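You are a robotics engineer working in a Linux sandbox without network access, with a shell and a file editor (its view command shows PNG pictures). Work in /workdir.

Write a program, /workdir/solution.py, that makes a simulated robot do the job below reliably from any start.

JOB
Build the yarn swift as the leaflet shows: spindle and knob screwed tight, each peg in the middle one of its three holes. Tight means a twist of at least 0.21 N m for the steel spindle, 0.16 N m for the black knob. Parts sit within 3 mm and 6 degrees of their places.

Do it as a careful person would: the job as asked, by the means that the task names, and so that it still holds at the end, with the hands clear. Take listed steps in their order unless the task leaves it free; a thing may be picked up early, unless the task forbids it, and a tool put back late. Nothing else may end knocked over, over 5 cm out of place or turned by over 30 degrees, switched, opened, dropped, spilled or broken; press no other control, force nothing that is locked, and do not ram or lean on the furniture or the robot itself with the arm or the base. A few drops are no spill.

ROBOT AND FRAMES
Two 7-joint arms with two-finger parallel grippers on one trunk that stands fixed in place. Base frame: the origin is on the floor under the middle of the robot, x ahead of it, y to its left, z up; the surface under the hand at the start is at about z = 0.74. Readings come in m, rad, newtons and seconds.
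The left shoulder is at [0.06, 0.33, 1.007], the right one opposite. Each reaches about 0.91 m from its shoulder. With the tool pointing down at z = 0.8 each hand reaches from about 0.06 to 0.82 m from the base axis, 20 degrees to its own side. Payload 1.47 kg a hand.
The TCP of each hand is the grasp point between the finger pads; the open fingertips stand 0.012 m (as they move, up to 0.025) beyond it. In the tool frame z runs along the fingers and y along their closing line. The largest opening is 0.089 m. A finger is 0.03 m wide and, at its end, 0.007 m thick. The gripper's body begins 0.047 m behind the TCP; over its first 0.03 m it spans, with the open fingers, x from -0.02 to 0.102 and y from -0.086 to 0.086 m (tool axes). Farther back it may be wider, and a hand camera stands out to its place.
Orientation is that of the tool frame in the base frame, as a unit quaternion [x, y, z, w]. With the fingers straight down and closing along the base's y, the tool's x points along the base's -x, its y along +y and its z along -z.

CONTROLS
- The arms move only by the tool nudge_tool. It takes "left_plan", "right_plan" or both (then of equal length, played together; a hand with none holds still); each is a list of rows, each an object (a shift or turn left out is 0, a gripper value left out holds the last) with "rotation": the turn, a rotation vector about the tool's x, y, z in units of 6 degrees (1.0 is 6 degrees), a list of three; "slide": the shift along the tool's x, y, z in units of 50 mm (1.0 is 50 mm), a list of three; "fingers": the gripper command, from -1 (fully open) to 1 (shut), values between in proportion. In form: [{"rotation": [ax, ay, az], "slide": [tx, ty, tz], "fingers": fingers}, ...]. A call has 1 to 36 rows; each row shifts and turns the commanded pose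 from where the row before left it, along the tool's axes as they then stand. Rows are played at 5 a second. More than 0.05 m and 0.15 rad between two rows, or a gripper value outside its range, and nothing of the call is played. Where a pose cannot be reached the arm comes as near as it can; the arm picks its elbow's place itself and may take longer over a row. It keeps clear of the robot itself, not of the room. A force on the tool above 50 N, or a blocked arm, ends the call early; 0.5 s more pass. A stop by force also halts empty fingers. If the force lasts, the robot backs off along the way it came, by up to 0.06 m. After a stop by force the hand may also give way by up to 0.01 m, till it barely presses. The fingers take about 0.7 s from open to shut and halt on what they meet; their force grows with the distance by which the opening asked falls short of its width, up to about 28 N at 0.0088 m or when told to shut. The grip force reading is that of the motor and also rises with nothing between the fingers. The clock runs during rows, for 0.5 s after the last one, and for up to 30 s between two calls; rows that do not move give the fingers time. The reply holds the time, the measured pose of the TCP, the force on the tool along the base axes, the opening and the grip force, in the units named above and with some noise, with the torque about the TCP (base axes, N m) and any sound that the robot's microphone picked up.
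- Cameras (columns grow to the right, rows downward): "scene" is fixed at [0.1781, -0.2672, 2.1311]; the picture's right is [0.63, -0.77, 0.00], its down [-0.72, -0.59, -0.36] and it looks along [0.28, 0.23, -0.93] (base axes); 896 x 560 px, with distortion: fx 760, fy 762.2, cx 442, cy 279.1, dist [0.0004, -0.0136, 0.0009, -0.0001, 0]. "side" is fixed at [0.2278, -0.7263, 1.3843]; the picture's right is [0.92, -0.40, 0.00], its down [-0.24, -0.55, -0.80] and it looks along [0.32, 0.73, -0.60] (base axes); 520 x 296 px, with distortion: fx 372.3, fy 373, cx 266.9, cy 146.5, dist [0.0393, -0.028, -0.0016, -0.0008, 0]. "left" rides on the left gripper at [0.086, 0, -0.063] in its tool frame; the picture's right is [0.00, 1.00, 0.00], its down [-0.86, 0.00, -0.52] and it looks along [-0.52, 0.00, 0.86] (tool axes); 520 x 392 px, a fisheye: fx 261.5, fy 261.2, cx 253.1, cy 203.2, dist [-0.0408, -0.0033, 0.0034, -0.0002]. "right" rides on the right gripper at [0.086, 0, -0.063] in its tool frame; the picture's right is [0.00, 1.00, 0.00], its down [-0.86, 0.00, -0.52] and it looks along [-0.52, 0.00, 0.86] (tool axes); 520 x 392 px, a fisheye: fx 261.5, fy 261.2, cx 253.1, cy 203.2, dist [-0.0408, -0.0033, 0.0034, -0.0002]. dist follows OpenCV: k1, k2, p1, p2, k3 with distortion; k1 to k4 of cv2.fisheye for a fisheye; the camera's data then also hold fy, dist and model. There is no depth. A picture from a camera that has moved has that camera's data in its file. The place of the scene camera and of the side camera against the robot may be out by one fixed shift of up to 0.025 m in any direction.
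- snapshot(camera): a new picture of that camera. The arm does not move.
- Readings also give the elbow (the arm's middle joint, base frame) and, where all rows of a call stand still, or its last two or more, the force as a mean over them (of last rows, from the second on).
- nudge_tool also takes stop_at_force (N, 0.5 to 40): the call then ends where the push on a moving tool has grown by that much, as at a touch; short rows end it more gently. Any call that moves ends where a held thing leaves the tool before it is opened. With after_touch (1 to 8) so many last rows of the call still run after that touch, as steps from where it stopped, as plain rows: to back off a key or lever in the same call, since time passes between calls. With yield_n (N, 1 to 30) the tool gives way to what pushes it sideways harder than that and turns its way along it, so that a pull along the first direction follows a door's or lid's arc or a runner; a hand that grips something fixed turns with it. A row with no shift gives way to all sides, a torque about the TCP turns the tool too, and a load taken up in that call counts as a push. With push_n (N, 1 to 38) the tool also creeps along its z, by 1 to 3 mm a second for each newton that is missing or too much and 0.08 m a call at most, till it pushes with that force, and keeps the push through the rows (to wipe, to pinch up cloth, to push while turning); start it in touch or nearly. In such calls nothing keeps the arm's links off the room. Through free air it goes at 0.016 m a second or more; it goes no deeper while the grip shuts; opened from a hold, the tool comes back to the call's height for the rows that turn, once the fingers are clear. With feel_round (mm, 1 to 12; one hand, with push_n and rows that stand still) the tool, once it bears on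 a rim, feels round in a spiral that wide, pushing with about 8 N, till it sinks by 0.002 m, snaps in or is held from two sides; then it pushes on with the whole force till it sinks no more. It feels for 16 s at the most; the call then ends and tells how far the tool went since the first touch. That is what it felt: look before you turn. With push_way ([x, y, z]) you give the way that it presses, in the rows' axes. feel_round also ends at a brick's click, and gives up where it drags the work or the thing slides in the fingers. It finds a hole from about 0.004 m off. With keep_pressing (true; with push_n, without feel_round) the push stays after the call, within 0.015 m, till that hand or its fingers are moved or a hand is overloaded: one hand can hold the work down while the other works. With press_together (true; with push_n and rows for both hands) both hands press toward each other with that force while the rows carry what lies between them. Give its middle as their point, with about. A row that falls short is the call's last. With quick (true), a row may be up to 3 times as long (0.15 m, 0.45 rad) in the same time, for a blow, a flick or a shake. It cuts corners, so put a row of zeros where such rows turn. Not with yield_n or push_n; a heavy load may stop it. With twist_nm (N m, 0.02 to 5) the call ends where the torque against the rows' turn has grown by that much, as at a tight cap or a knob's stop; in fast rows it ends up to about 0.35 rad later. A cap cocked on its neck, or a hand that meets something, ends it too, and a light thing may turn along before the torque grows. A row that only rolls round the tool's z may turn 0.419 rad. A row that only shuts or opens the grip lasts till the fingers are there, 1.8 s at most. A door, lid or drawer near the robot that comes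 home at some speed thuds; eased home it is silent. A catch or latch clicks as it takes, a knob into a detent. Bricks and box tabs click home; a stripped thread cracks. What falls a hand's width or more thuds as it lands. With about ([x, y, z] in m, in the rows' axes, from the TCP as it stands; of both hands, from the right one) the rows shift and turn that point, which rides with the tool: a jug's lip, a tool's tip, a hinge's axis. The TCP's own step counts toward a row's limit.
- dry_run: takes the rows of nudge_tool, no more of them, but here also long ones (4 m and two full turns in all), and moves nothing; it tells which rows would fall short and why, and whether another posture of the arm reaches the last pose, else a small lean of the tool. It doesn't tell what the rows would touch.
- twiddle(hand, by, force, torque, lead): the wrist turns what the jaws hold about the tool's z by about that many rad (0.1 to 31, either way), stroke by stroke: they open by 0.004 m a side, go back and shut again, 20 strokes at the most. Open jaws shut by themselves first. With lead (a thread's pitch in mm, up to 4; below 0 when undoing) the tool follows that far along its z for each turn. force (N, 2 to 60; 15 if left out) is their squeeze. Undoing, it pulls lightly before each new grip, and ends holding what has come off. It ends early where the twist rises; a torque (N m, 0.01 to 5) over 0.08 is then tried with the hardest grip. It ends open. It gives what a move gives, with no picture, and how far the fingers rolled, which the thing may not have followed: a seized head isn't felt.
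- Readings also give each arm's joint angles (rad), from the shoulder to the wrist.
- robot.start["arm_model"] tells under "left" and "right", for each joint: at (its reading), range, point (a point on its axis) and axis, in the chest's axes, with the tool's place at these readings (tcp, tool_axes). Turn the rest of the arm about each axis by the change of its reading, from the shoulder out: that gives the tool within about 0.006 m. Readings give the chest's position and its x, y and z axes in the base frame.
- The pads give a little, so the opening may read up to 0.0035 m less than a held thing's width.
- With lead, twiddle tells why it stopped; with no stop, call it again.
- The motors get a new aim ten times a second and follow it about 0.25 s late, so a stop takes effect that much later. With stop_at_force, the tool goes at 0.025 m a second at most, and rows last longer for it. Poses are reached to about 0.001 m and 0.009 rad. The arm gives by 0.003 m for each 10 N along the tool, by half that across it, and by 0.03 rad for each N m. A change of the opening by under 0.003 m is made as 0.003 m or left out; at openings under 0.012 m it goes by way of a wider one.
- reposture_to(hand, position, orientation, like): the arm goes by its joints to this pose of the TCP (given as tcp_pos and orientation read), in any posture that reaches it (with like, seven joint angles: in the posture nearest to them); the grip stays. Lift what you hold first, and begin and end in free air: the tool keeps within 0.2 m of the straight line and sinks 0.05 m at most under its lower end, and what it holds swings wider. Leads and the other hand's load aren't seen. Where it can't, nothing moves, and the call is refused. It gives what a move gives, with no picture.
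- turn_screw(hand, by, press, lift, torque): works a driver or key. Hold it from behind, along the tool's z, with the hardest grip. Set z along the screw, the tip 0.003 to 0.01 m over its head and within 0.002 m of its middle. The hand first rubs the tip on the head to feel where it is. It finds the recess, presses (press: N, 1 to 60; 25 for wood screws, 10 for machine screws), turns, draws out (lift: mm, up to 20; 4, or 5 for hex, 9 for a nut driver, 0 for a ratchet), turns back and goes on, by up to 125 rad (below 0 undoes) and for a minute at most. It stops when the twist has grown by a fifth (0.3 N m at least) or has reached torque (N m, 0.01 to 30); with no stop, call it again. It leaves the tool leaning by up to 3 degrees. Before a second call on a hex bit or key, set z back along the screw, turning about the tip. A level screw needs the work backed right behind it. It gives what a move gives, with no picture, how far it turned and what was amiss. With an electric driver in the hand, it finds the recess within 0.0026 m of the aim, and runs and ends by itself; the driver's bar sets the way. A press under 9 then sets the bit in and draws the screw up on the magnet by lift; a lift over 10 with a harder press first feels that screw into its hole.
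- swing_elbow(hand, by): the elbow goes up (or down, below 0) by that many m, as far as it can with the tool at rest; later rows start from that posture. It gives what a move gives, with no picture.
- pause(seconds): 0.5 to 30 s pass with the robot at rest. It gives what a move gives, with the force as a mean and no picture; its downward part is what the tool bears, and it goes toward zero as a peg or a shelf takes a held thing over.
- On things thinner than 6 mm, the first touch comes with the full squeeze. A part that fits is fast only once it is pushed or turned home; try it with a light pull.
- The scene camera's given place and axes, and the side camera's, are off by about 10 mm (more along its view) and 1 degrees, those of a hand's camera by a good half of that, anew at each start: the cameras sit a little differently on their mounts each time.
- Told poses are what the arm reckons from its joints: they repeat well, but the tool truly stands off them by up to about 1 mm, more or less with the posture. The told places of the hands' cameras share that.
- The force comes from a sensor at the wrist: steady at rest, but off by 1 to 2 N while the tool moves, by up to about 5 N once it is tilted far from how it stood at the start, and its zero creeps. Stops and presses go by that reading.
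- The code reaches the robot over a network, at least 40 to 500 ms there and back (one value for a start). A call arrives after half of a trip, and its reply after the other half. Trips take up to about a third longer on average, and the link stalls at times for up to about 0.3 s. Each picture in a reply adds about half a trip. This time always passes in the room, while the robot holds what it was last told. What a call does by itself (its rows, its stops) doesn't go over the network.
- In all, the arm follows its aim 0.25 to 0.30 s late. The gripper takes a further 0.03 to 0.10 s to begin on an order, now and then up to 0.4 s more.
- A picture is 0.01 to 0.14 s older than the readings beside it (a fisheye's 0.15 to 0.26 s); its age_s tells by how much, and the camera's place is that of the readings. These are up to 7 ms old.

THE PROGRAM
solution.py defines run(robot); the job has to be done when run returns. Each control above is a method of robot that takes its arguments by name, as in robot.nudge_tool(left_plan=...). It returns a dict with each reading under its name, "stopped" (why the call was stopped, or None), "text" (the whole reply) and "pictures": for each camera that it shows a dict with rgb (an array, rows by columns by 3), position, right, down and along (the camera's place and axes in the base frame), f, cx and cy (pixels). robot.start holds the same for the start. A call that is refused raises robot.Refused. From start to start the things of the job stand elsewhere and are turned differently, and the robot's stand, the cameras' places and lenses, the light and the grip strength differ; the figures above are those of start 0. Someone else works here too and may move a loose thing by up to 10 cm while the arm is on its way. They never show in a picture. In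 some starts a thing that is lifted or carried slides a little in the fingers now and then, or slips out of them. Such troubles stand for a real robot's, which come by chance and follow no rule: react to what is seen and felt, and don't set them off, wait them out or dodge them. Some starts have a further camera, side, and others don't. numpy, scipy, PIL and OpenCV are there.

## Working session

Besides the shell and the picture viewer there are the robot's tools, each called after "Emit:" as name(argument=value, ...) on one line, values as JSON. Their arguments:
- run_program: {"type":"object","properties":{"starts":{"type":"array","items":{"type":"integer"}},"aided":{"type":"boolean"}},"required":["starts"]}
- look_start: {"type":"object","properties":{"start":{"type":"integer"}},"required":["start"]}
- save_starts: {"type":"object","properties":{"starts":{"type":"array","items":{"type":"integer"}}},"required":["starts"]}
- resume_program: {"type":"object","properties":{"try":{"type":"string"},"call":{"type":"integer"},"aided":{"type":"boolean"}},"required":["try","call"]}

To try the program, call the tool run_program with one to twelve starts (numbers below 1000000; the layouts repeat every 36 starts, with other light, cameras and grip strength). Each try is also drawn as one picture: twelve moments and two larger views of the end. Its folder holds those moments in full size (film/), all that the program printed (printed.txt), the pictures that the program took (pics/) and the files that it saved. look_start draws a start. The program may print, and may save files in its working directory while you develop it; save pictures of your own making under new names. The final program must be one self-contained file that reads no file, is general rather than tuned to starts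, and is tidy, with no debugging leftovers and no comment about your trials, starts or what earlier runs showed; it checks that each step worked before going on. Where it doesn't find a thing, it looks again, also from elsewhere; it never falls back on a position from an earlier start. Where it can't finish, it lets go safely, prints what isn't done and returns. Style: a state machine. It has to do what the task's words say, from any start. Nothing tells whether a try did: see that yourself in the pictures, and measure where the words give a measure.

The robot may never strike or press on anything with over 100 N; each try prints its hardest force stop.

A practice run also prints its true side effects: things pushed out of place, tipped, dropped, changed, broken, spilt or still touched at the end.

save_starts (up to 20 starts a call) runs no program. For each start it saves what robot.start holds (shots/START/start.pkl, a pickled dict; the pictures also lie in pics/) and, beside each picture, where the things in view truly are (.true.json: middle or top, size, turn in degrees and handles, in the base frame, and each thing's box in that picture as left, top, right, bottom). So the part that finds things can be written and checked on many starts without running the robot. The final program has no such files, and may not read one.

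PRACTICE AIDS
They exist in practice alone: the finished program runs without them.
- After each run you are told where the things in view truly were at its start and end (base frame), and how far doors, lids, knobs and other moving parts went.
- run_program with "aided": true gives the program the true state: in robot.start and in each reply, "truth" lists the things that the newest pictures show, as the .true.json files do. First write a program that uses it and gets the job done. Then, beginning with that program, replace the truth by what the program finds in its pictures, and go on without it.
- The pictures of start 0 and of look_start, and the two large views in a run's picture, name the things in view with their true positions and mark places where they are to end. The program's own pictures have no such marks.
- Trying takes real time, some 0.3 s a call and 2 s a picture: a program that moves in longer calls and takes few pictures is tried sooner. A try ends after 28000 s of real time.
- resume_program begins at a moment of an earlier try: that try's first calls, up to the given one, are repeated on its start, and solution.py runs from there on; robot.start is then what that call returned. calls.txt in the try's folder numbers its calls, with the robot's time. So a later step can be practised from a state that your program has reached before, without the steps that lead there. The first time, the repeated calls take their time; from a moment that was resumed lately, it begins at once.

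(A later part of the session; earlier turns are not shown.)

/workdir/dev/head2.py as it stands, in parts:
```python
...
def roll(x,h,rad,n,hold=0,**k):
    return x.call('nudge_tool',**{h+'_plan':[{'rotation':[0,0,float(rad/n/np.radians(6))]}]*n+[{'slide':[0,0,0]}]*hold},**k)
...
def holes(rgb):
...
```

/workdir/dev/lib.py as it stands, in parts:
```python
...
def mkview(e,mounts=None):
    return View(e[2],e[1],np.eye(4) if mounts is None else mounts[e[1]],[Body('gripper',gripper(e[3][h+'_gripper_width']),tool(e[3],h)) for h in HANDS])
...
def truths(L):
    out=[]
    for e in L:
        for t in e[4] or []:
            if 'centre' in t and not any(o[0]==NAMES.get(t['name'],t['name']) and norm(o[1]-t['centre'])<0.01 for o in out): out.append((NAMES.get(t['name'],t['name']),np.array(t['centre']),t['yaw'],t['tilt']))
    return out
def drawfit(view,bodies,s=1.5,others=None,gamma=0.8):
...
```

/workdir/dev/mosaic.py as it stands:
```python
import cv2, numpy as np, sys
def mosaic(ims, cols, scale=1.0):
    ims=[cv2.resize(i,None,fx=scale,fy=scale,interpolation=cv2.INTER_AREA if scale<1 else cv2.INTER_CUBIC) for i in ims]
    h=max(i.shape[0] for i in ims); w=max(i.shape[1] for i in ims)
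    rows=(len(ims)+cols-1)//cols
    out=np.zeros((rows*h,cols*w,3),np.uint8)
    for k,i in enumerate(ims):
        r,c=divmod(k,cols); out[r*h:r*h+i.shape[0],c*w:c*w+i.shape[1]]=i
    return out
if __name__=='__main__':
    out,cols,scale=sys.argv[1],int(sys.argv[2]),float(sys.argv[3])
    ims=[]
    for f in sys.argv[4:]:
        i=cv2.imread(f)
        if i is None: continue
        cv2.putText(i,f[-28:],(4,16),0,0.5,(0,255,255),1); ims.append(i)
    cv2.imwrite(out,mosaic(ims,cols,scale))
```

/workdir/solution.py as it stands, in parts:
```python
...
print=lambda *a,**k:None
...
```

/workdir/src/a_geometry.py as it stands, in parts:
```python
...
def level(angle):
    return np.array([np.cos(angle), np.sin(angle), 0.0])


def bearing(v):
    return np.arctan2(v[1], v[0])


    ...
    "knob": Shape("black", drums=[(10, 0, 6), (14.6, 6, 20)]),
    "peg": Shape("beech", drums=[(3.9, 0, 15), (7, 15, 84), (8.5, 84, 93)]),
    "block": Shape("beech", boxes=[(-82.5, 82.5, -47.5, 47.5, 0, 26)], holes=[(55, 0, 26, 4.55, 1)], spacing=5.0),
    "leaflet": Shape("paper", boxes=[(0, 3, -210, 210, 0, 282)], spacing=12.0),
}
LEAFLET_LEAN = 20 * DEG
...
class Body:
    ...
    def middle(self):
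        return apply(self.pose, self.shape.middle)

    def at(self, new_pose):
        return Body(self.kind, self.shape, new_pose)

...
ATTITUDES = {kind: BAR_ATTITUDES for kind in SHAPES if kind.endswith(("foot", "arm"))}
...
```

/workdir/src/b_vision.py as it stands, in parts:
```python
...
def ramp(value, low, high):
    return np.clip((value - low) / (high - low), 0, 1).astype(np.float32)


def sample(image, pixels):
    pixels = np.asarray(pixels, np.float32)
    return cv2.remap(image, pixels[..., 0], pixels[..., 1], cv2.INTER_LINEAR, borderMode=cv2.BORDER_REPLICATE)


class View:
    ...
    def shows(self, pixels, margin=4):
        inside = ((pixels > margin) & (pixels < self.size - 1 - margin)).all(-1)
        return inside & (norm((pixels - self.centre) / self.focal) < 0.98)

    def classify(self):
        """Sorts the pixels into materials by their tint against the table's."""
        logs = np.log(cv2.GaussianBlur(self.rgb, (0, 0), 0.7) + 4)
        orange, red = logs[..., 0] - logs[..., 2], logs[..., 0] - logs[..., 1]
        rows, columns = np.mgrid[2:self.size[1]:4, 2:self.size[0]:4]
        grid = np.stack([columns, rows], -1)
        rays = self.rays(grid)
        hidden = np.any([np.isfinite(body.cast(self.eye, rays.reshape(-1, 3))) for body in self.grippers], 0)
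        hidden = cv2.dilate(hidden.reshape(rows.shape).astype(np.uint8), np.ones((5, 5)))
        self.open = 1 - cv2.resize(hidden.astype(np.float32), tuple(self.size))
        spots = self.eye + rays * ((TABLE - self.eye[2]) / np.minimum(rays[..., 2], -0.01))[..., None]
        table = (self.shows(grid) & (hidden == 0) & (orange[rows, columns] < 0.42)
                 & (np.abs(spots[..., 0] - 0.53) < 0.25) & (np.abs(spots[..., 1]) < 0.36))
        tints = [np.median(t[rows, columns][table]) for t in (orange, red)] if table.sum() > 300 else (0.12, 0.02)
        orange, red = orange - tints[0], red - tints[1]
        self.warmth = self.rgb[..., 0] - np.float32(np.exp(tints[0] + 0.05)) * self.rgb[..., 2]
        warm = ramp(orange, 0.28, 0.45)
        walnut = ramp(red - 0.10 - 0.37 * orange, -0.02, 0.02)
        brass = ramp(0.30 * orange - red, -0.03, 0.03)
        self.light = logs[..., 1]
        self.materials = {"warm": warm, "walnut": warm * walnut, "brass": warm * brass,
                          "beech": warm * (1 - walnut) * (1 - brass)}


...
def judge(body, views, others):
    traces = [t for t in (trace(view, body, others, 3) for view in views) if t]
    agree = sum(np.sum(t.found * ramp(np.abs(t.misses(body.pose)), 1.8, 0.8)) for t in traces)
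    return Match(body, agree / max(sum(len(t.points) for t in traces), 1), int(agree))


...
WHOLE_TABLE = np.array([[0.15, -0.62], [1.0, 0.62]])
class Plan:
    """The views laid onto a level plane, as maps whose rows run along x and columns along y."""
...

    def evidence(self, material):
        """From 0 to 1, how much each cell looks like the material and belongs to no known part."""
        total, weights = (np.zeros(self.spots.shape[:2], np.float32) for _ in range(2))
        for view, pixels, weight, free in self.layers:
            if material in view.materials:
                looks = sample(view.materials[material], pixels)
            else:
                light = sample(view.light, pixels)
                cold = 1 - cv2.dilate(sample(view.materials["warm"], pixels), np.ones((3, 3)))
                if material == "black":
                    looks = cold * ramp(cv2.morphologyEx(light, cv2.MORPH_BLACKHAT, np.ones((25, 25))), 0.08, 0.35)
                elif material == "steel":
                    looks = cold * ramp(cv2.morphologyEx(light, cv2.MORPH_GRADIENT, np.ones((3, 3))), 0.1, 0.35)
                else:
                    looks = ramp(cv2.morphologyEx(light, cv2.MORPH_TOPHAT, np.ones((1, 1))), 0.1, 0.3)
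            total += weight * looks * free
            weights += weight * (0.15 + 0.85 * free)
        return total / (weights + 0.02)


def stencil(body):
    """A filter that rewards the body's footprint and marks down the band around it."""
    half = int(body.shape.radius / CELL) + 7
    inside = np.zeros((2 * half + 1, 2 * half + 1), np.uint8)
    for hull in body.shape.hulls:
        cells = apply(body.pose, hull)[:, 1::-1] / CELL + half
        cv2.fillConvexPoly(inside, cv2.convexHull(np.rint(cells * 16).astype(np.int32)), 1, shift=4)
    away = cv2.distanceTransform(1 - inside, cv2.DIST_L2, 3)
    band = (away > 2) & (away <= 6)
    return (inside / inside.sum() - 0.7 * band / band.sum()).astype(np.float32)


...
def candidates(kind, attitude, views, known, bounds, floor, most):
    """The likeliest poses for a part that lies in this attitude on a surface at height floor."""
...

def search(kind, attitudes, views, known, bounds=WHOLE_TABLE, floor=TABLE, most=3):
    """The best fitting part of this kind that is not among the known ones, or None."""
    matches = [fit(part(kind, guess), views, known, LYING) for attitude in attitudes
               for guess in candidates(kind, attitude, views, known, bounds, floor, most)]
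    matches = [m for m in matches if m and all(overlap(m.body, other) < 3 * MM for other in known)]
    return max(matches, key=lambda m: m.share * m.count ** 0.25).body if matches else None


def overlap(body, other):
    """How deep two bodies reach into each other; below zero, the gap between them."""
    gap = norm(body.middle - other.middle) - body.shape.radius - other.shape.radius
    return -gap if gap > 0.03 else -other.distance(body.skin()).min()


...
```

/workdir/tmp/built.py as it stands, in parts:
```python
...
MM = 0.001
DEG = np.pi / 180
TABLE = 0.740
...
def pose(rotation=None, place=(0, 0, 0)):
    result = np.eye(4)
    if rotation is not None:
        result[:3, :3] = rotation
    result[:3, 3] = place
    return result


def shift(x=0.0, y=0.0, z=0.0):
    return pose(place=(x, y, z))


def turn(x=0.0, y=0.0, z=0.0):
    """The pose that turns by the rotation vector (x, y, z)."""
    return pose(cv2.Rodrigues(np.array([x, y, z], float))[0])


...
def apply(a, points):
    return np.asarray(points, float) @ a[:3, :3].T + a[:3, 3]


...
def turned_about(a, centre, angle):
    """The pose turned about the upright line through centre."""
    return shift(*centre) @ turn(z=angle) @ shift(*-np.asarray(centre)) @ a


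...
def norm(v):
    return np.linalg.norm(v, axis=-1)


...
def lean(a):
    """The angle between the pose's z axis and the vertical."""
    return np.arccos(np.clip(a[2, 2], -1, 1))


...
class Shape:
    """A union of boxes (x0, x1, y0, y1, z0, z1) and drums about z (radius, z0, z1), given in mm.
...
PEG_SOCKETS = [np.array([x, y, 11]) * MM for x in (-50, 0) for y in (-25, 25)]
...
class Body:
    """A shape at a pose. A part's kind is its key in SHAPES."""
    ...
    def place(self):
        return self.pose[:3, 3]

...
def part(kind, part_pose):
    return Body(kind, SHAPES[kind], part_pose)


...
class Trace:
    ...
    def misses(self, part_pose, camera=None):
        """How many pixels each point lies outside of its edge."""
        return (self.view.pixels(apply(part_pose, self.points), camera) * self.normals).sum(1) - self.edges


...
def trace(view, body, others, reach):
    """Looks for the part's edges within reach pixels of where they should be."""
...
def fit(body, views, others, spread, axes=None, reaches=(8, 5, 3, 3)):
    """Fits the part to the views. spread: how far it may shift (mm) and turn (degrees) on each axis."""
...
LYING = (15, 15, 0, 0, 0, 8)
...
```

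View /workdir/tmp/m.png

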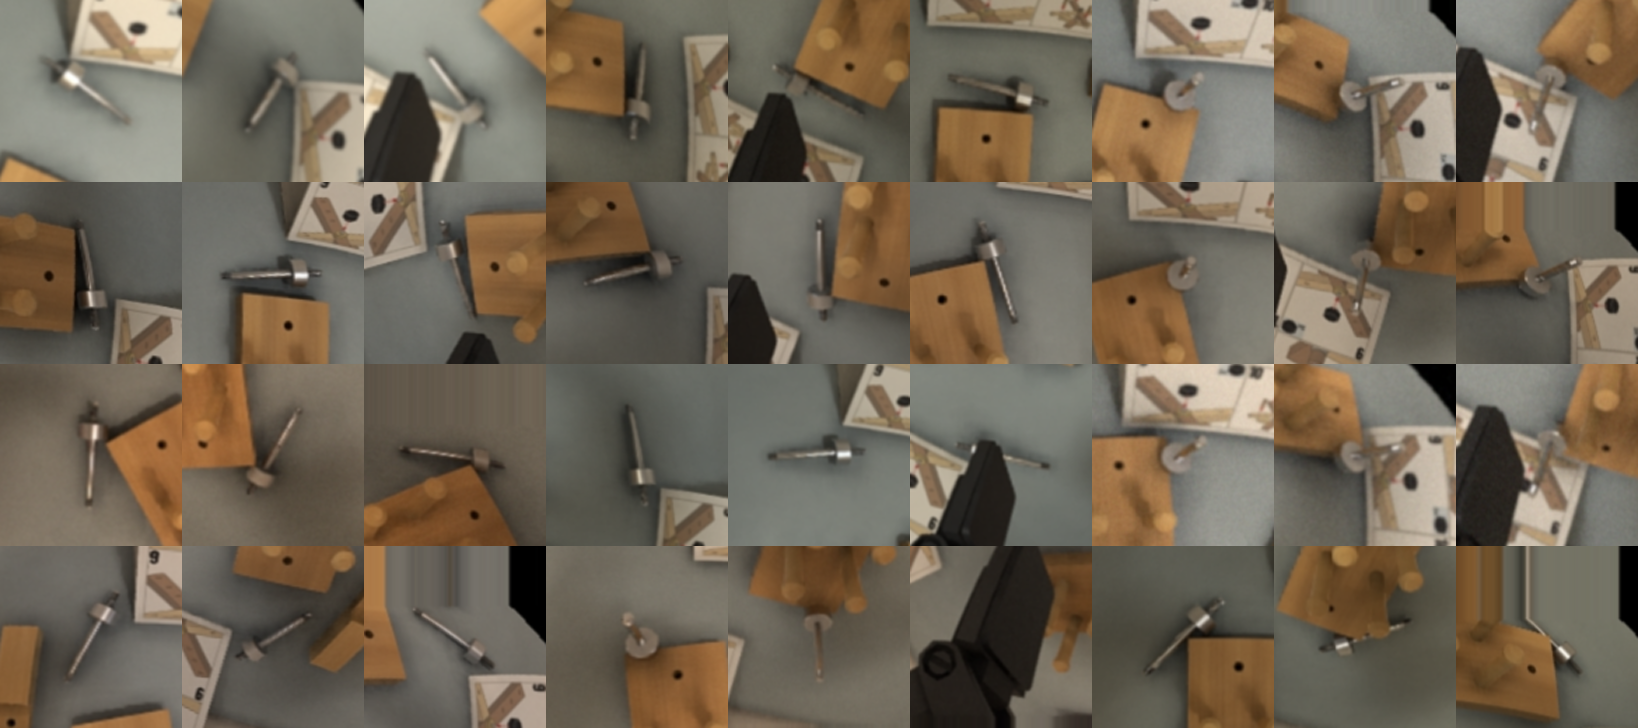

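View /workdir/tmp/s_start2.png

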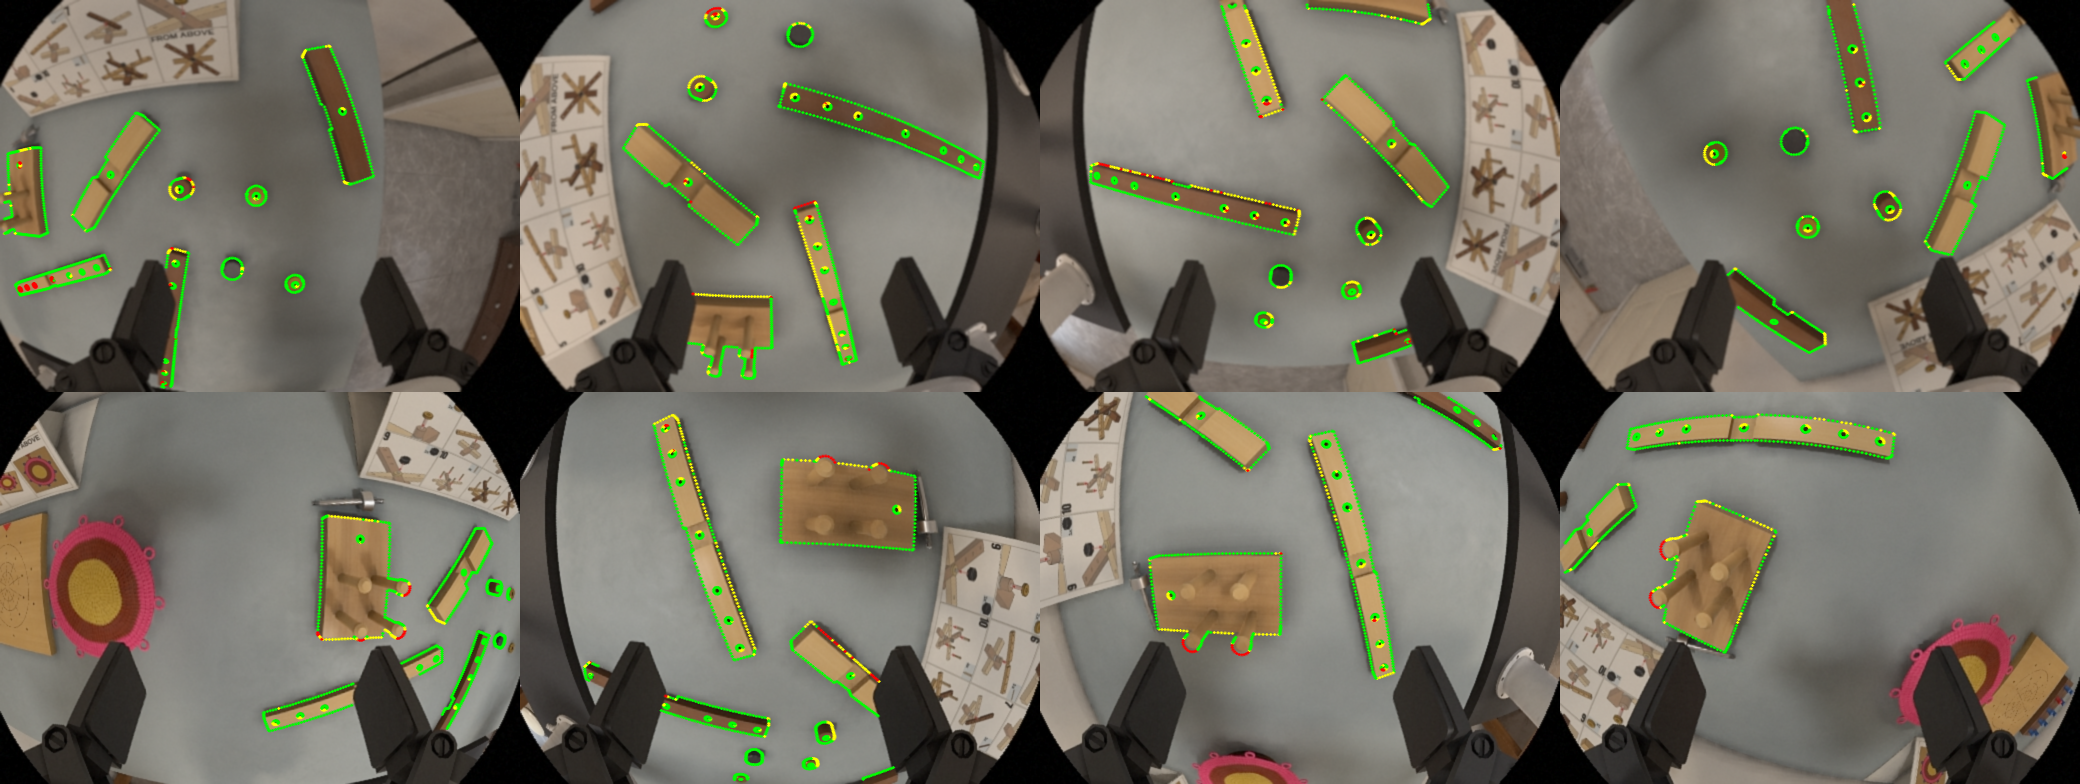

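```bash
cd /workdir; cat > dev/t5.py <<'EOF'
from lib import *
for r in ('011','012','013'):
    L=pickle.load(open('/workdir/runs/%s_start3/log.pkl'%r,'rb')); print(r,[(i,e[0],e[1]) for i,e in enumerate(L)])
L=pickle.load(open('/workdir/runs/014_start2/log.pkl','rb')); print([(i,e[0],e[1]) for i,e in enumerate(L)])
print([t for t in L[0][4] if t['name'] in('wooden peg','black knob','steel spindle')], set(t['name'] for e in L for t in e[4]))
EOF
cd dev; python t5.py
```

```text
011 [(0, 'h', 'left'), (1, 'h', 'left'), (2, '0', 'left'), (3, 'r1', 'left'), (4, 'h', 'left'), (5, 'r2', 'left'), (6, 'r-2', 'left'), (7, 'r3', 'left'), (8, 'h', 'left'), (9, 't1.5', 'left'), (10, 'h', 'left'), (11, 't3', 'left'), (12, 'h', 'left'), (13, 'after', 'left'), (14, 'end', 'right')]
012 [(0, 'h', 'left'), (1, 'h', 'left'), (2, 'touch', 'left'), (3, 'h', 'left'), (4, 'h', 'left'), (5, 'over', 'left'), (6, 'd0', 'left'), (7, 'd2', 'left'), (8, 'd4', 'left'), (9, 'd6', 'left'), (10, 'd8', 'left'), (11, 'd10', 'left'), (12, 'open', 'left'), (13, 'after', 'left')]
013 [(0, 'h', 'left'), (1, 'over', 'left'), (2, 'd0', 'left'), (3, 'd2', 'left'), (4, 'd4', 'left'), (5, 'd6', 'left'), (6, 'd8', 'left'), (7, 'd10', 'left'), (8, 'd12', 'left'), (9, 'open', 'left'), (10, 'after', 'left')]
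[(0, 'survey', 'right'), (1, 'survey', 'right'), (2, 'survey', 'right'), (3, 'survey', 'right'), (4, 'wooden spacer', 'right'), (5, 'black knob', 'right'), (6, 'brass bearing ring', 'right'), (7, 'survey', 'left'), (8, 'survey', 'left'), (9, 'survey', 'left'), (10, 'survey', 'left'), (11, 'steel spindle', 'left'), (12, 'peg block', 'left'), (13, 'scene', 'scene')]
[{'name': 'wooden peg', 'centre': [0.595, 0.18, 0.798], 'size': [0.017, 0.017, 0.094], 'yaw': 90.0, 'tilt': 0, 'foot_top_z': [0.751, 0.845]}, {'name': 'wooden peg', 'centre': [0.595, 0.13, 0.798], 'size': [0.017, 0.017, 0.094], 'yaw': 90.0, 'tilt': 0, 'foot_top_z': [0.751, 0.845]}, {'name': 'wooden peg', 'centre': [0.645, 0.18, 0.798], 'size': [0.017, 0.017, 0.094], 'yaw': 90.0, 'tilt': 0, 'foot_top_z': [0.751, 0.845]}, {'name': 'wooden peg', 'centre': [0.645, 0.13, 0.798], 'size': [0.017, 0.017, 0.094], 'yaw': 90.0, 'tilt': 0, 'foot_top_z': [0.751, 0.845]}, {'name': 'steel spindle', 'centre': [0.753, 0.165, 0.751], 'size': [0.03, 0.03, 0.108], 'yaw': 146.0, 'tilt': 98, 'foot_top_z': [0.727, 0.776]}, {'name': 'black knob', 'centre': [0.523, -0.264, 0.75], 'size': [0.03, 0.029, 0.02], 'yaw': -79.0, 'tilt': 0, 'foot_top_z': [0.74, 0.76]}] {'steel spindle', 'leaflet', 'brass bearing ring', 'wooden spacer', 'peg block', 'drying stand', 'beech arm', 'beech foot', 'wooden peg', 'walnut foot', 'black knob', 'walnut arm', 'starched round mat'}
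```

```bash
cd /workdir; cat > dev/t5.py <<'EOF'
from lib import *
L=pickle.load(open('/workdir/runs/013_start3/log.pkl','rb'))
ims=[L[i][2]['rgb'][...,::-1] for i in (0,1,10)]
for s in (2,8):
    L=pickle.load(open('/workdir/runs/014_start%d/log.pkl'%s,'rb')); ims+=[e[2]['rgb'][...,::-1] for e in L if e[0] in('peg block','black knob','steel spindle')]
cv2.imwrite('/workdir/tmp/m.png',mosaic([np.uint8(255*(i/255)**0.8) for i in ims],3,1.2))
EOF
cd dev; python t5.py
```

```text
(no output)
```

View /workdir/tmp/m.png

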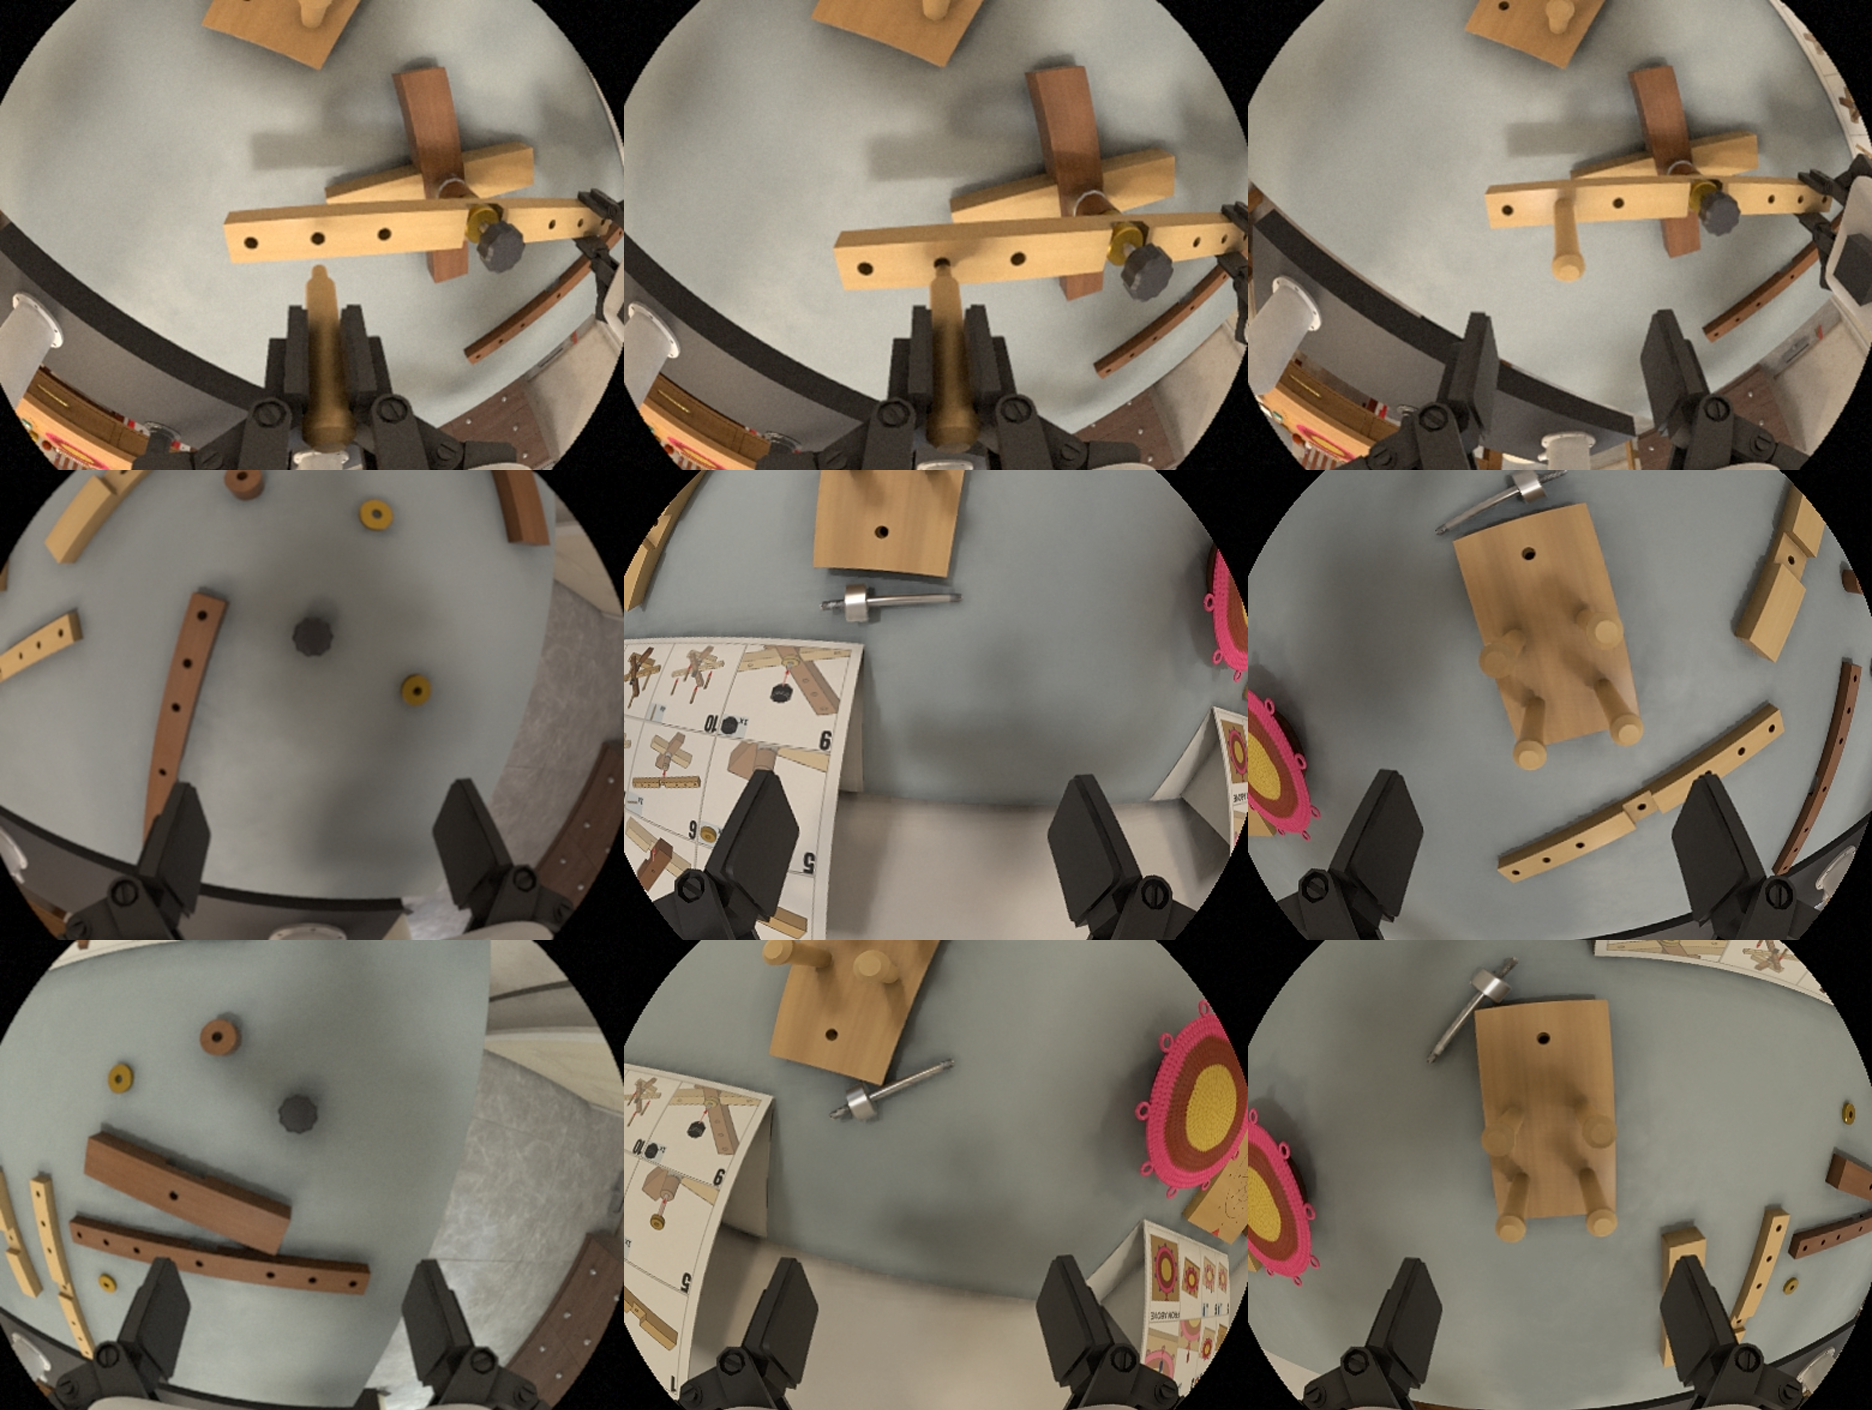

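```bash
cd /workdir; cat > dev/t6.py <<'EOF'
from lib import *
import json
C=pickle.load(open('/workdir/tmp/cal014.pkl','rb')); D=[]
for d in sorted(glob.glob('/workdir/runs/014_*'))[:8]:
    L=pickle.load(open(d+'/log.pkl','rb')); T=truths(L); M,bars=C[d]
    V=[mkview(e,M) for e in L if e[0] in('survey','peg block','steel spindle') and e[1]=='left']
    t=[t for t in T if t[0]=='block'][0]; K=[part(k,p) for k,p in bars]
    b=fit(part('block',shift(*t[1][:2],TABLE)@turn(z=t[2]*DEG+np.pi/2)),V,K,LYING).body
    P=[t[1] for t in T if t[0]=='peg']
    if min(norm(apply(b.pose,PEG_SOCKETS[0])[:2]-p[:2]) for p in P)>0.01: b.pose=b.pose@turn(z=np.pi)
    D.append((V,K,b)); print([t for t in T if t[0]=='leaflet'],[np.round(min((apply(b.pose,q)[:2]-p[:2] for p in P),key=norm)*1000,0) for q in PEG_SOCKETS])
for drums in ([(8.5,84,93)],[(8.5,85,89),(6,89,94)],[(8.5,86,90),(6,90,94)],[(8.3,87,90),(6,90,94)],[(8.3,87,89),(6.5,89,93.5)],[(8,85,90),(5.5,90,93.5)],[(8.2,87,90),(7,90,92),(5.5,92,94)]):
    sh=Shape('beech',drums=[(3.9,0,15),(7,15,drums[0][1])]+drums); a=n=0
    for V,K,b in D:
        pegs=[Body('peg',sh,b.pose@shift(*q)) for q in PEG_SOCKETS]
        for g in pegs:
            for v in V:
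                t=trace(v,g,K+[b]+[o for o in pegs if o is not g],3)
                if t:
                    k=t.points[:,2]>0.083; m=t.misses(g.pose)[k&t.found]; a+=(np.abs(m)<1).sum(); n+=k.sum()
    print(drums,a/n)
ys=[]
for s in range(36):
    for t in json.load(open('/workdir/shots/%d/pics/000_scene.true.json'%s)) if glob.glob('/workdir/shots/%d/pics/000_scene.true.json'%s) else []:
        if t['name']=='leaflet': ys.append((t['centre'],t['yaw']))
print(ys[:36])
EOF
cd dev; python t6.py
```

```text
[('leaflet', array([0.894, 0.02 , 0.873]), -91.0, 0)] [array([0., 1.]), array([0., 1.]), array([0., 1.]), array([0., 0.])]
[('leaflet', array([0.886, 0.073, 0.873]), -89.0, 0)] [array([1., 2.]), array([1., 2.]), array([1., 2.]), array([1., 2.])]
[('leaflet', array([0.863, 0.067, 0.873]), -90.0, 0)] [array([-0., -1.]), array([-0., -1.]), array([ 0., -1.]), array([ 0., -1.])]
[('leaflet', array([ 0.892, -0.064,  0.873]), -90.0, 0)] [array([-1., -1.]), array([-1., -1.]), array([-1., -1.]), array([-1., -1.])]
[('leaflet', array([0.899, 0.002, 0.873]), -90.0, 0)] [array([-1.,  2.]), array([-1.,  2.]), array([-1.,  2.]), array([-1.,  1.])]
[('leaflet', array([0.879, 0.118, 0.873]), -94.0, 0)] [array([ 1., -1.]), array([ 0., -1.]), array([ 1., -1.]), array([ 1., -2.])]
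[('leaflet', array([0.88 , 0.008, 0.873]), -85.0, 0)] [array([-1., -0.]), array([-1., -1.]), array([-1., -0.]), array([-1.,  0.])]
[('leaflet', array([ 0.888, -0.055,  0.873]), -90.0, 0)] [array([1., 1.]), array([1., 0.]), array([1., 1.]), array([1., 1.])]
[(8.5, 84, 93)] 0.5327203893996755
[(8.5, 85, 89), (6, 89, 94)] 0.7553256238587949
[(8.5, 86, 90), (6, 90, 94)] 0.7550644567219152
[(8.3, 87, 90), (6, 90, 94)] 0.7783407219759342
[(8.3, 87, 89), (6.5, 89, 93.5)] 0.7583176396735719
[(8, 85, 90), (5.5, 90, 93.5)] 0.7836835599505563
[(8.2, 87, 90), (7, 90, 92), (5.5, 92, 94)] 0.8008739076154806Traceback (most recent call last):
  File "/workdir/dev/t6.py", line 25, in <module>
    if t['name']=='leaflet': ys.append((t['centre'],t['yaw']))
       ~^^^^^^^^
TypeError: string indices must be integers, not 'str'
```

```bash
cd /workdir; python - <<'EOF'
import re
s=open('src/a_geometry.py').read()
s=s.replace('(7, 15, 84), (8.5, 84, 93)]','(7, 15, 86), (8.2, 86, 90.5), (5.8, 90.5, 93.5)]')
s=s.replace('''"leaflet": Shape("paper", boxes=[(0, 3, -210, 210, 0, 282)], spacing=12.0),''','''"leaflet": Shape("paper", boxes=[(0, 3, -210, 210, 0, 282)], spacing=10.0),''')
open('src/a_geometry.py','w').write(s)
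s=open('src/b_vision.py').read()
a=s.index('    def evidence(self, material):'); b=s.index('def stencil(body)')
s=s[:a]+'''    def evidence(self, material):
        """From 0 to 1, how much each cell looks like the material and belongs to no known part."""
        total, weights = (np.zeros(self.spots.shape[:2], np.float32) for _ in range(2))
        for view, pixels, weight, free in self.layers:
            if material in view.materials:
                looks = sample(view.materials[material], pixels)
            else:
                light = sample(view.light, pixels)
                looks = 1 - cv2.dilate(sample(view.materials["coloured"], pixels), np.ones((3, 3)))
                if material == "black":
                    looks *= ramp(cv2.morphologyEx(light, cv2.MORPH_BLACKHAT, np.ones((25, 25))), 0.08, 0.35)
                elif material == "steel":
                    closed, opened = (cv2.morphologyEx(light, op, np.ones((7, 7))) for op in (cv2.MORPH_CLOSE, cv2.MORPH_OPEN))
                    looks *= ramp(closed - opened, 0.06, 0.4)
                else:
                    looks *= ramp(np.roll(light, -2, 0) - np.roll(light, 2, 0), 0.08, 0.3)
            total += weight * looks * free
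            weights += weight * (0.15 + 0.85 * free)
        return total / (weights + 0.02)


'''+s[b:]
s=s.replace('''"beech": warm * (1 - walnut) * (1 - brass)}''','''"beech": warm * (1 - walnut) * (1 - brass),
                          "coloured": np.maximum(warm, ramp(np.maximum(np.abs(red), -orange), 0.25, 0.4))}''')
s=s.replace('''def overlap(body, other):''','''def search_leaflet(views, known):
    """The leaflet, found by its long bright lower edge at the back of the table, or None."""
    plan = Plan(views, WHOLE_TABLE, TABLE, known)
    evidence = plan.evidence("paper")
    guesses = []
    for angle in np.arange(-20, 21) * DEG:
        line = np.zeros((221, 221), np.float32)
        end = np.rint(105 * level(angle)[:2] * [1, -1]).astype(int)
        cv2.line(line, (110 - end).tolist(), (110 + end).tolist(), 1.0, 2)
        merit = cv2.filter2D(evidence, -1, line / line.sum(), borderType=cv2.BORDER_CONSTANT)
        merit[plan.spots[..., 0] < 0.6] = 0
        spot = plan.spots[np.unravel_index(merit.argmax(), merit.shape)]
        guesses.append((merit.max(), shift(*spot) @ turn(z=angle) @ turn(y=LEAFLET_LEAN)))
    guess = max(guesses, key=lambda g: g[0])[1]
    matches = [fit(part("leaflet", guess @ shift(y=aside)), views, known, LYING) for aside in (0, -0.02, 0.02)]
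    best = max(matches, key=lambda m: m.count)
    return best.body if best else None


def search_block(views, known, bounds=WHOLE_TABLE):
    """The peg block, its spare hole toward its x, or None."""
    block = search("block", ATTITUDES["block"], views, known, bounds, most=2)
    if block is None:
        return None

    def darkness(body):
        spot = apply(body.pose, body.shape.holes[:, :3])
        return sum(-sample(view.light, view.pixels(spot)[None])[0, 0] * view.shows(view.pixels(spot))[0]
                   for view in views if all(view.shows(view.pixels(b.pose[:3, :3] @ b.shape.holes[0, :3] + b.place))
                                            for b in both))

    both = [block, block.at(block.pose @ turn(z=np.pi))]
    return max(both, key=darkness)


def overlap(body, other):''')
open('src/b_vision.py','w').write(s)
EOF
cat > dev/t3.py <<'EOF'
from lib import *
C=pickle.load(open('/workdir/tmp/cal014.pkl','rb')); KK={}
for d in sorted(glob.glob('/workdir/runs/014_*'))[:12]:
    L=pickle.load(open(d+'/log.pkl','rb')); T=truths(L); t0=time.time(); M,bars=C[d]
    V=[mkview(e,M) for e in L if e[0]=='survey']; s=d[-7:]
    K=[part(k,p) for k,p in bars]
    b=search_block(V,K); pegs=[part('peg',b.pose@shift(*q)) for q in PEG_SOCKETS]; K+=[b]+pegs
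    s+=' peg %.0f'%(1000*min(norm(pegs[0].middle[:2]-t[1][:2]) for t in T if t[0]=='peg'))
    l=search_leaflet(V,K); t=[t for t in T if t[0]=='leaflet'][0]
    if l:
        m=judge(l,V,K); s+=' leaf %s %.1f %.2f/%d'%(((apply(l.pose,[0,0,0.282])-t[1])*1000).round(0),np.degrees(bearing(l.pose[:3,1]))-180-t[2],m.share,m.count); K.append(l)
    for kind in ('spacer','ring','ring','knob'):
        b=search(kind,ATTITUDES[kind][:1],V,K,most=1); K.append(b)
    KK[d]=[(b.kind,b.pose) for b in K]
    for kind in ('spindle',):
        tt=[t for t in T if t[0]==kind]
        cs=[fit(part(kind,g),V,K,LYING) for g in candidates(kind,ATTITUDES[kind][0],V,K,WHOLE_TABLE,TABLE,4)]
        s+=' | '+kind+' '+' '.join('%s%.2f/%d'%('*' if min(norm(m.body.middle[:2]-t[1][:2]) for t in tt)<0.008 else '',m.share,m.count) for m in cs)
        K+=[m.body for m in cs if m][:1]
    print(s,'%.1f'%(time.time()-t0))
    cv2.imwrite('/workdir/tmp/s_%s.png'%d.split('_')[-1],mosaic([drawfit(v,K,1.0) for v in V],4))
pickle.dump(KK,open('/workdir/tmp/known014.pkl','wb'))
EOF
cd dev; python t3.py
```

```text
_start0 peg 1 leaf [  1.   1. 132.] -0.0 0.82/354 | spindle 0.38/73 0.34/71 0.22/39 0.20/38 7.2
start11 peg 3 leaf [  6.   0. 132.] -0.3 0.64/286 | spindle 0.39/74 0.27/48 0.24/44 0.24/45 6.7
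start12 peg 1 leaf [  1.  -2. 132.] -0.1 0.86/396 | spindle 0.41/61 0.31/47 0.23/40 0.23/44 6.6
_start2 peg 2 leaf [ -1.   0. 132.] 0.4 0.67/280 | spindle 0.31/63 0.30/58 0.33/63 0.26/54 7.0
start20 peg 2 leaf [  2.   3. 132.] 0.3 0.85/346 | spindle 0.36/47 0.37/49 0.34/47 0.42/50 7.6
start22 peg 1 leaf [  1.  -1. 132.] -0.1 0.76/345 | spindle 0.21/29 0.13/22 0.22/45 0.28/59 7.4
start25 peg 1 leaf [ -1.   2. 132.] -0.5 0.68/304 | spindle 0.29/54 0.28/58 0.30/56 *0.60/276 7.2
start31 peg 2 leaf [  5.   1. 132.] 0.1 0.82/356 | spindle 0.37/76 0.30/54 0.30/55 0.37/75 6.3
start33 peg 1 leaf [  3.   1. 132.] -0.1 0.84/345 | spindle 0.37/61 0.38/69 0.25/45 0.26/47 7.0
start34 peg 1 leaf [  5.  -1. 132.] 0.1 0.74/331 | spindle 0.39/42 0.42/53 0.46/50 0.41/59 7.3
_start7 peg 1 leaf [  3.  -1. 132.] -0.3 0.89/359 | spindle 0.14/18 0.31/55 0.33/64 0.32/64 7.8
_start8 peg 0 leaf [  2.   1. 132.] 0.2 0.87/379 | spindle 0.34/69 0.35/73 *0.55/179 0.26/47 7.1
```

```bash
cd /workdir; cat > dev/t7.py <<'EOF'
from lib import *
C=pickle.load(open('/workdir/tmp/cal014.pkl','rb')); KK=pickle.load(open('/workdir/tmp/known014.pkl','rb')); ims=[]
for d in sorted(glob.glob('/workdir/runs/014_*'))[:12:2]:
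    L=pickle.load(open(d+'/log.pkl','rb')); M,bars=C[d]
    V=[mkview(e,M) for e in L if e[0]=='survey']; K=[part(*k) for k in KK[d]]
    e=Plan(V,WHOLE_TABLE,TABLE+0.012,K).evidence('steel'); ims.append(cv2.cvtColor(np.uint8(255*e[::-1,::-1]),cv2.COLOR_GRAY2BGR))
cv2.imwrite('/workdir/tmp/m.png',mosaic(ims,3,0.9))
EOF
cd dev; python t7.py
```

```text
(no output)
```

View /workdir/tmp/m.png

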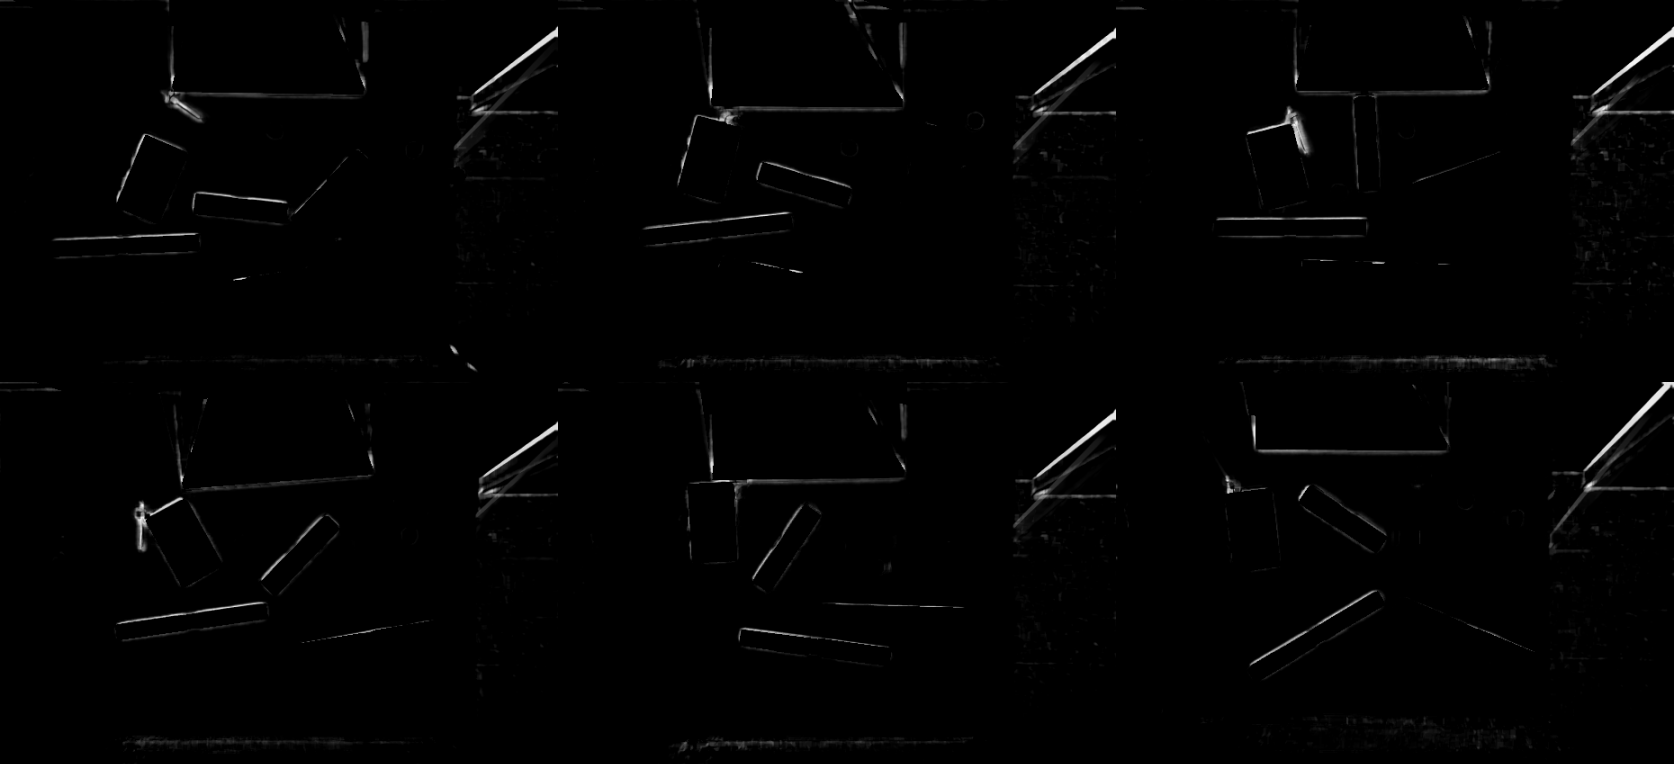

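```bash
cd /workdir; python - <<'EOF'
s=open('src/b_vision.py').read()
a=s.index('def search(kind, attitudes'); b=s.index('def search_leaflet')
s=s[:a]+'''def around(place, reach):
    return np.array([place[:2] - reach, place[:2] + reach])


def best_of(matches, known):
    matches = [m for m in matches if m and all(overlap(m.body, other) < 4 * MM for other in known)]
    return max(matches, key=lambda m: m.share * m.count ** 0.25).body if matches else None


def search(kind, attitudes, views, known, bounds=WHOLE_TABLE, floor=TABLE, most=3):
    """The best fitting part of this kind that is not among the known ones, or None."""
    guesses = [part(kind, guess) for attitude in attitudes
               for guess in candidates(kind, attitude, views, known, bounds, floor, most)]
    if kind in ("spindle", "peg"):
        guesses += [guess.at(turned_about(guess.pose, guess.middle, np.pi)) for guess in guesses]
    return best_of([fit(guess, views, known, LYING) for guess in guesses], known)


def search_spindle_at(block, views, known):
    """The spindle where it stands with its collar on the block or lies beside it, or None."""
    views = sorted(views, key=lambda view: norm(view.eye - block.middle))[:4]
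    x, y = block.shape.corners.max(0)[:2] + 5 * MM
    rim = [(a, b) for a in np.arange(-x, x, 5 * MM) for b in (-y, y)]
    rim += [(a, b) for a in (-x, x) for b in np.arange(-y, y, 5 * MM)]
    guesses = [part("spindle", block.pose @ shift(a, b, 5 * MM)) for a, b in rim + [block.shape.holes[0, :2]]]
    guesses.sort(key=lambda guess: -judge(guess, views, known).count)
    standing = best_of([fit(guess, views, known, (6, 6, 0.5, 3, 3, 0), reaches=(5, 4, 3, 3)) for guess in guesses[:5]], known)
    lying = search("spindle", ATTITUDES["spindle"][:1], views, known, around(block.place, 0.22))
    return best_of([judge(body, views, known) for body in (standing, lying) if body], known)


'''+s[b:]
a=s.index('    def darkness(body):'); b=s.index('def overlap(body, other)')
s=s[:a]+'''    both = [block, block.at(block.pose @ turn(z=np.pi))]
    spots = np.vstack([apply(body.pose, body.shape.holes[:, :3]) for body in both])
    lights = [sample(view.light, view.pixels(spots)[None])[0] for view in views
              if view.shows(view.pixels(spots)).all() and sample(view.open, view.pixels(spots)[None]).all()]
    return both[np.mean(lights, 0).argmin()] if lights else None


'''+s[b:]
s=s.replace('''most=2)
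    if block is None:
        return None

''','''most=2)
    if block is None:
        return None
''')
open('src/b_vision.py','w').write(s)
EOF
cat > dev/t8.py <<'EOF'
from lib import *
C=pickle.load(open('/workdir/tmp/cal014.pkl','rb')); KK=pickle.load(open('/workdir/tmp/known014.pkl','rb')); ims=[]
for d in sorted(glob.glob('/workdir/runs/014_*')):
    L=pickle.load(open(d+'/log.pkl','rb')); M,bars=C[d]; T=truths(L); t=[t for t in T if t[0]=='spindle'][0]
    V=[mkview(e,M) for e in L if e[0]=='survey']; K=[part(*k) for k in KK[d] if k[0]!='spindle']; t0=time.time()
    blk=search_block(V,K[:4]); ok=norm(blk.pose[:3,0]-K[4].pose[:3,0])<0.1
    b=search_spindle_at(K[4],V,K); t1=time.time()-t0
    if b is None: print(d,'none'); continue
    m=judge(b,V,K); e=[e for e in L if e[0]=='steel spindle']; s=''
    if e:
        v=mkview(e[0],M); m2=fit(b,[v],K,LYING if lean(b.pose)>1 else (5,5,0.5,3,3,0)); s='close %s %.2f/%d'%(((m2.body.middle-t[1])*1000).round(1),m2.share,m2.count)
        p=v.pixels(t[1]); ims.append(cv2.getRectSubPix(drawfit(v,[m2.body],2,K),(330,330),tuple(map(float,p*2))))
    print(d[-7:],ok,((b.middle-t[1])*1000).round(0),'lean %.0f (%d)'%(lean(b.pose)/DEG,t[3]),'%.2f/%d'%(m.share,m.count),s,'%.1f'%t1)
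    KK[d]=[(k.kind,k.pose) for k in K+[b]]
pickle.dump(KK,open('/workdir/tmp/known014.pkl','wb'))
cv2.imwrite('/workdir/tmp/m.png',mosaic(ims,4,1))
EOF
cd dev; python t8.py
```

```text
_start0 True [-1.  0.  1.] lean 98 (98) 0.64/363 close [0.7 1.6 1. ] 0.42/52 4.9
/workdir/runs/014_start11 none
start12 True [ 0. -1. -1.] lean 3 (4) 0.74/202 close [ 0.6 -0.5 -1.2] 0.69/49 4.6
/workdir/runs/014_start2 none
start20 True [-1.  2.  1.] lean 98 (98) 0.70/460 close [-0.   1.8  1. ] 0.65/82 4.7
start22 True [ 1. -1. -1.] lean 2 (2) 0.74/218 close [ 2.2 -0.8 -1.2] 0.57/41 4.4
start25 True [-1. -1.  1.] lean 98 (98) 0.61/278 close [-0.5 -0.7  1. ] 0.59/70 4.7
start31 True [1. 2. 1.] lean 99 (98) 0.65/390 close [1.5 1.7 1. ] 0.61/77 3.9
start33 True [ 1.  1. -1.] lean 2 (2) 0.74/293 close [ 1.3 -0.2 -0.7] 0.63/48 4.2
start34 True [ 0. -1.  1.] lean 98 (98) 0.63/244 close [0.7 0.2 1. ] 0.57/67 4.2
_start7 True [-1. -1.  0.] lean 2 (2) 0.68/99 close [-0.4 -0.1 -0.2] 0.70/46 4.6
_start8 True [-1.  0.  1.] lean 98 (98) 0.56/179 close [0.4 0.7 1. ] 0.64/73 4.4
```

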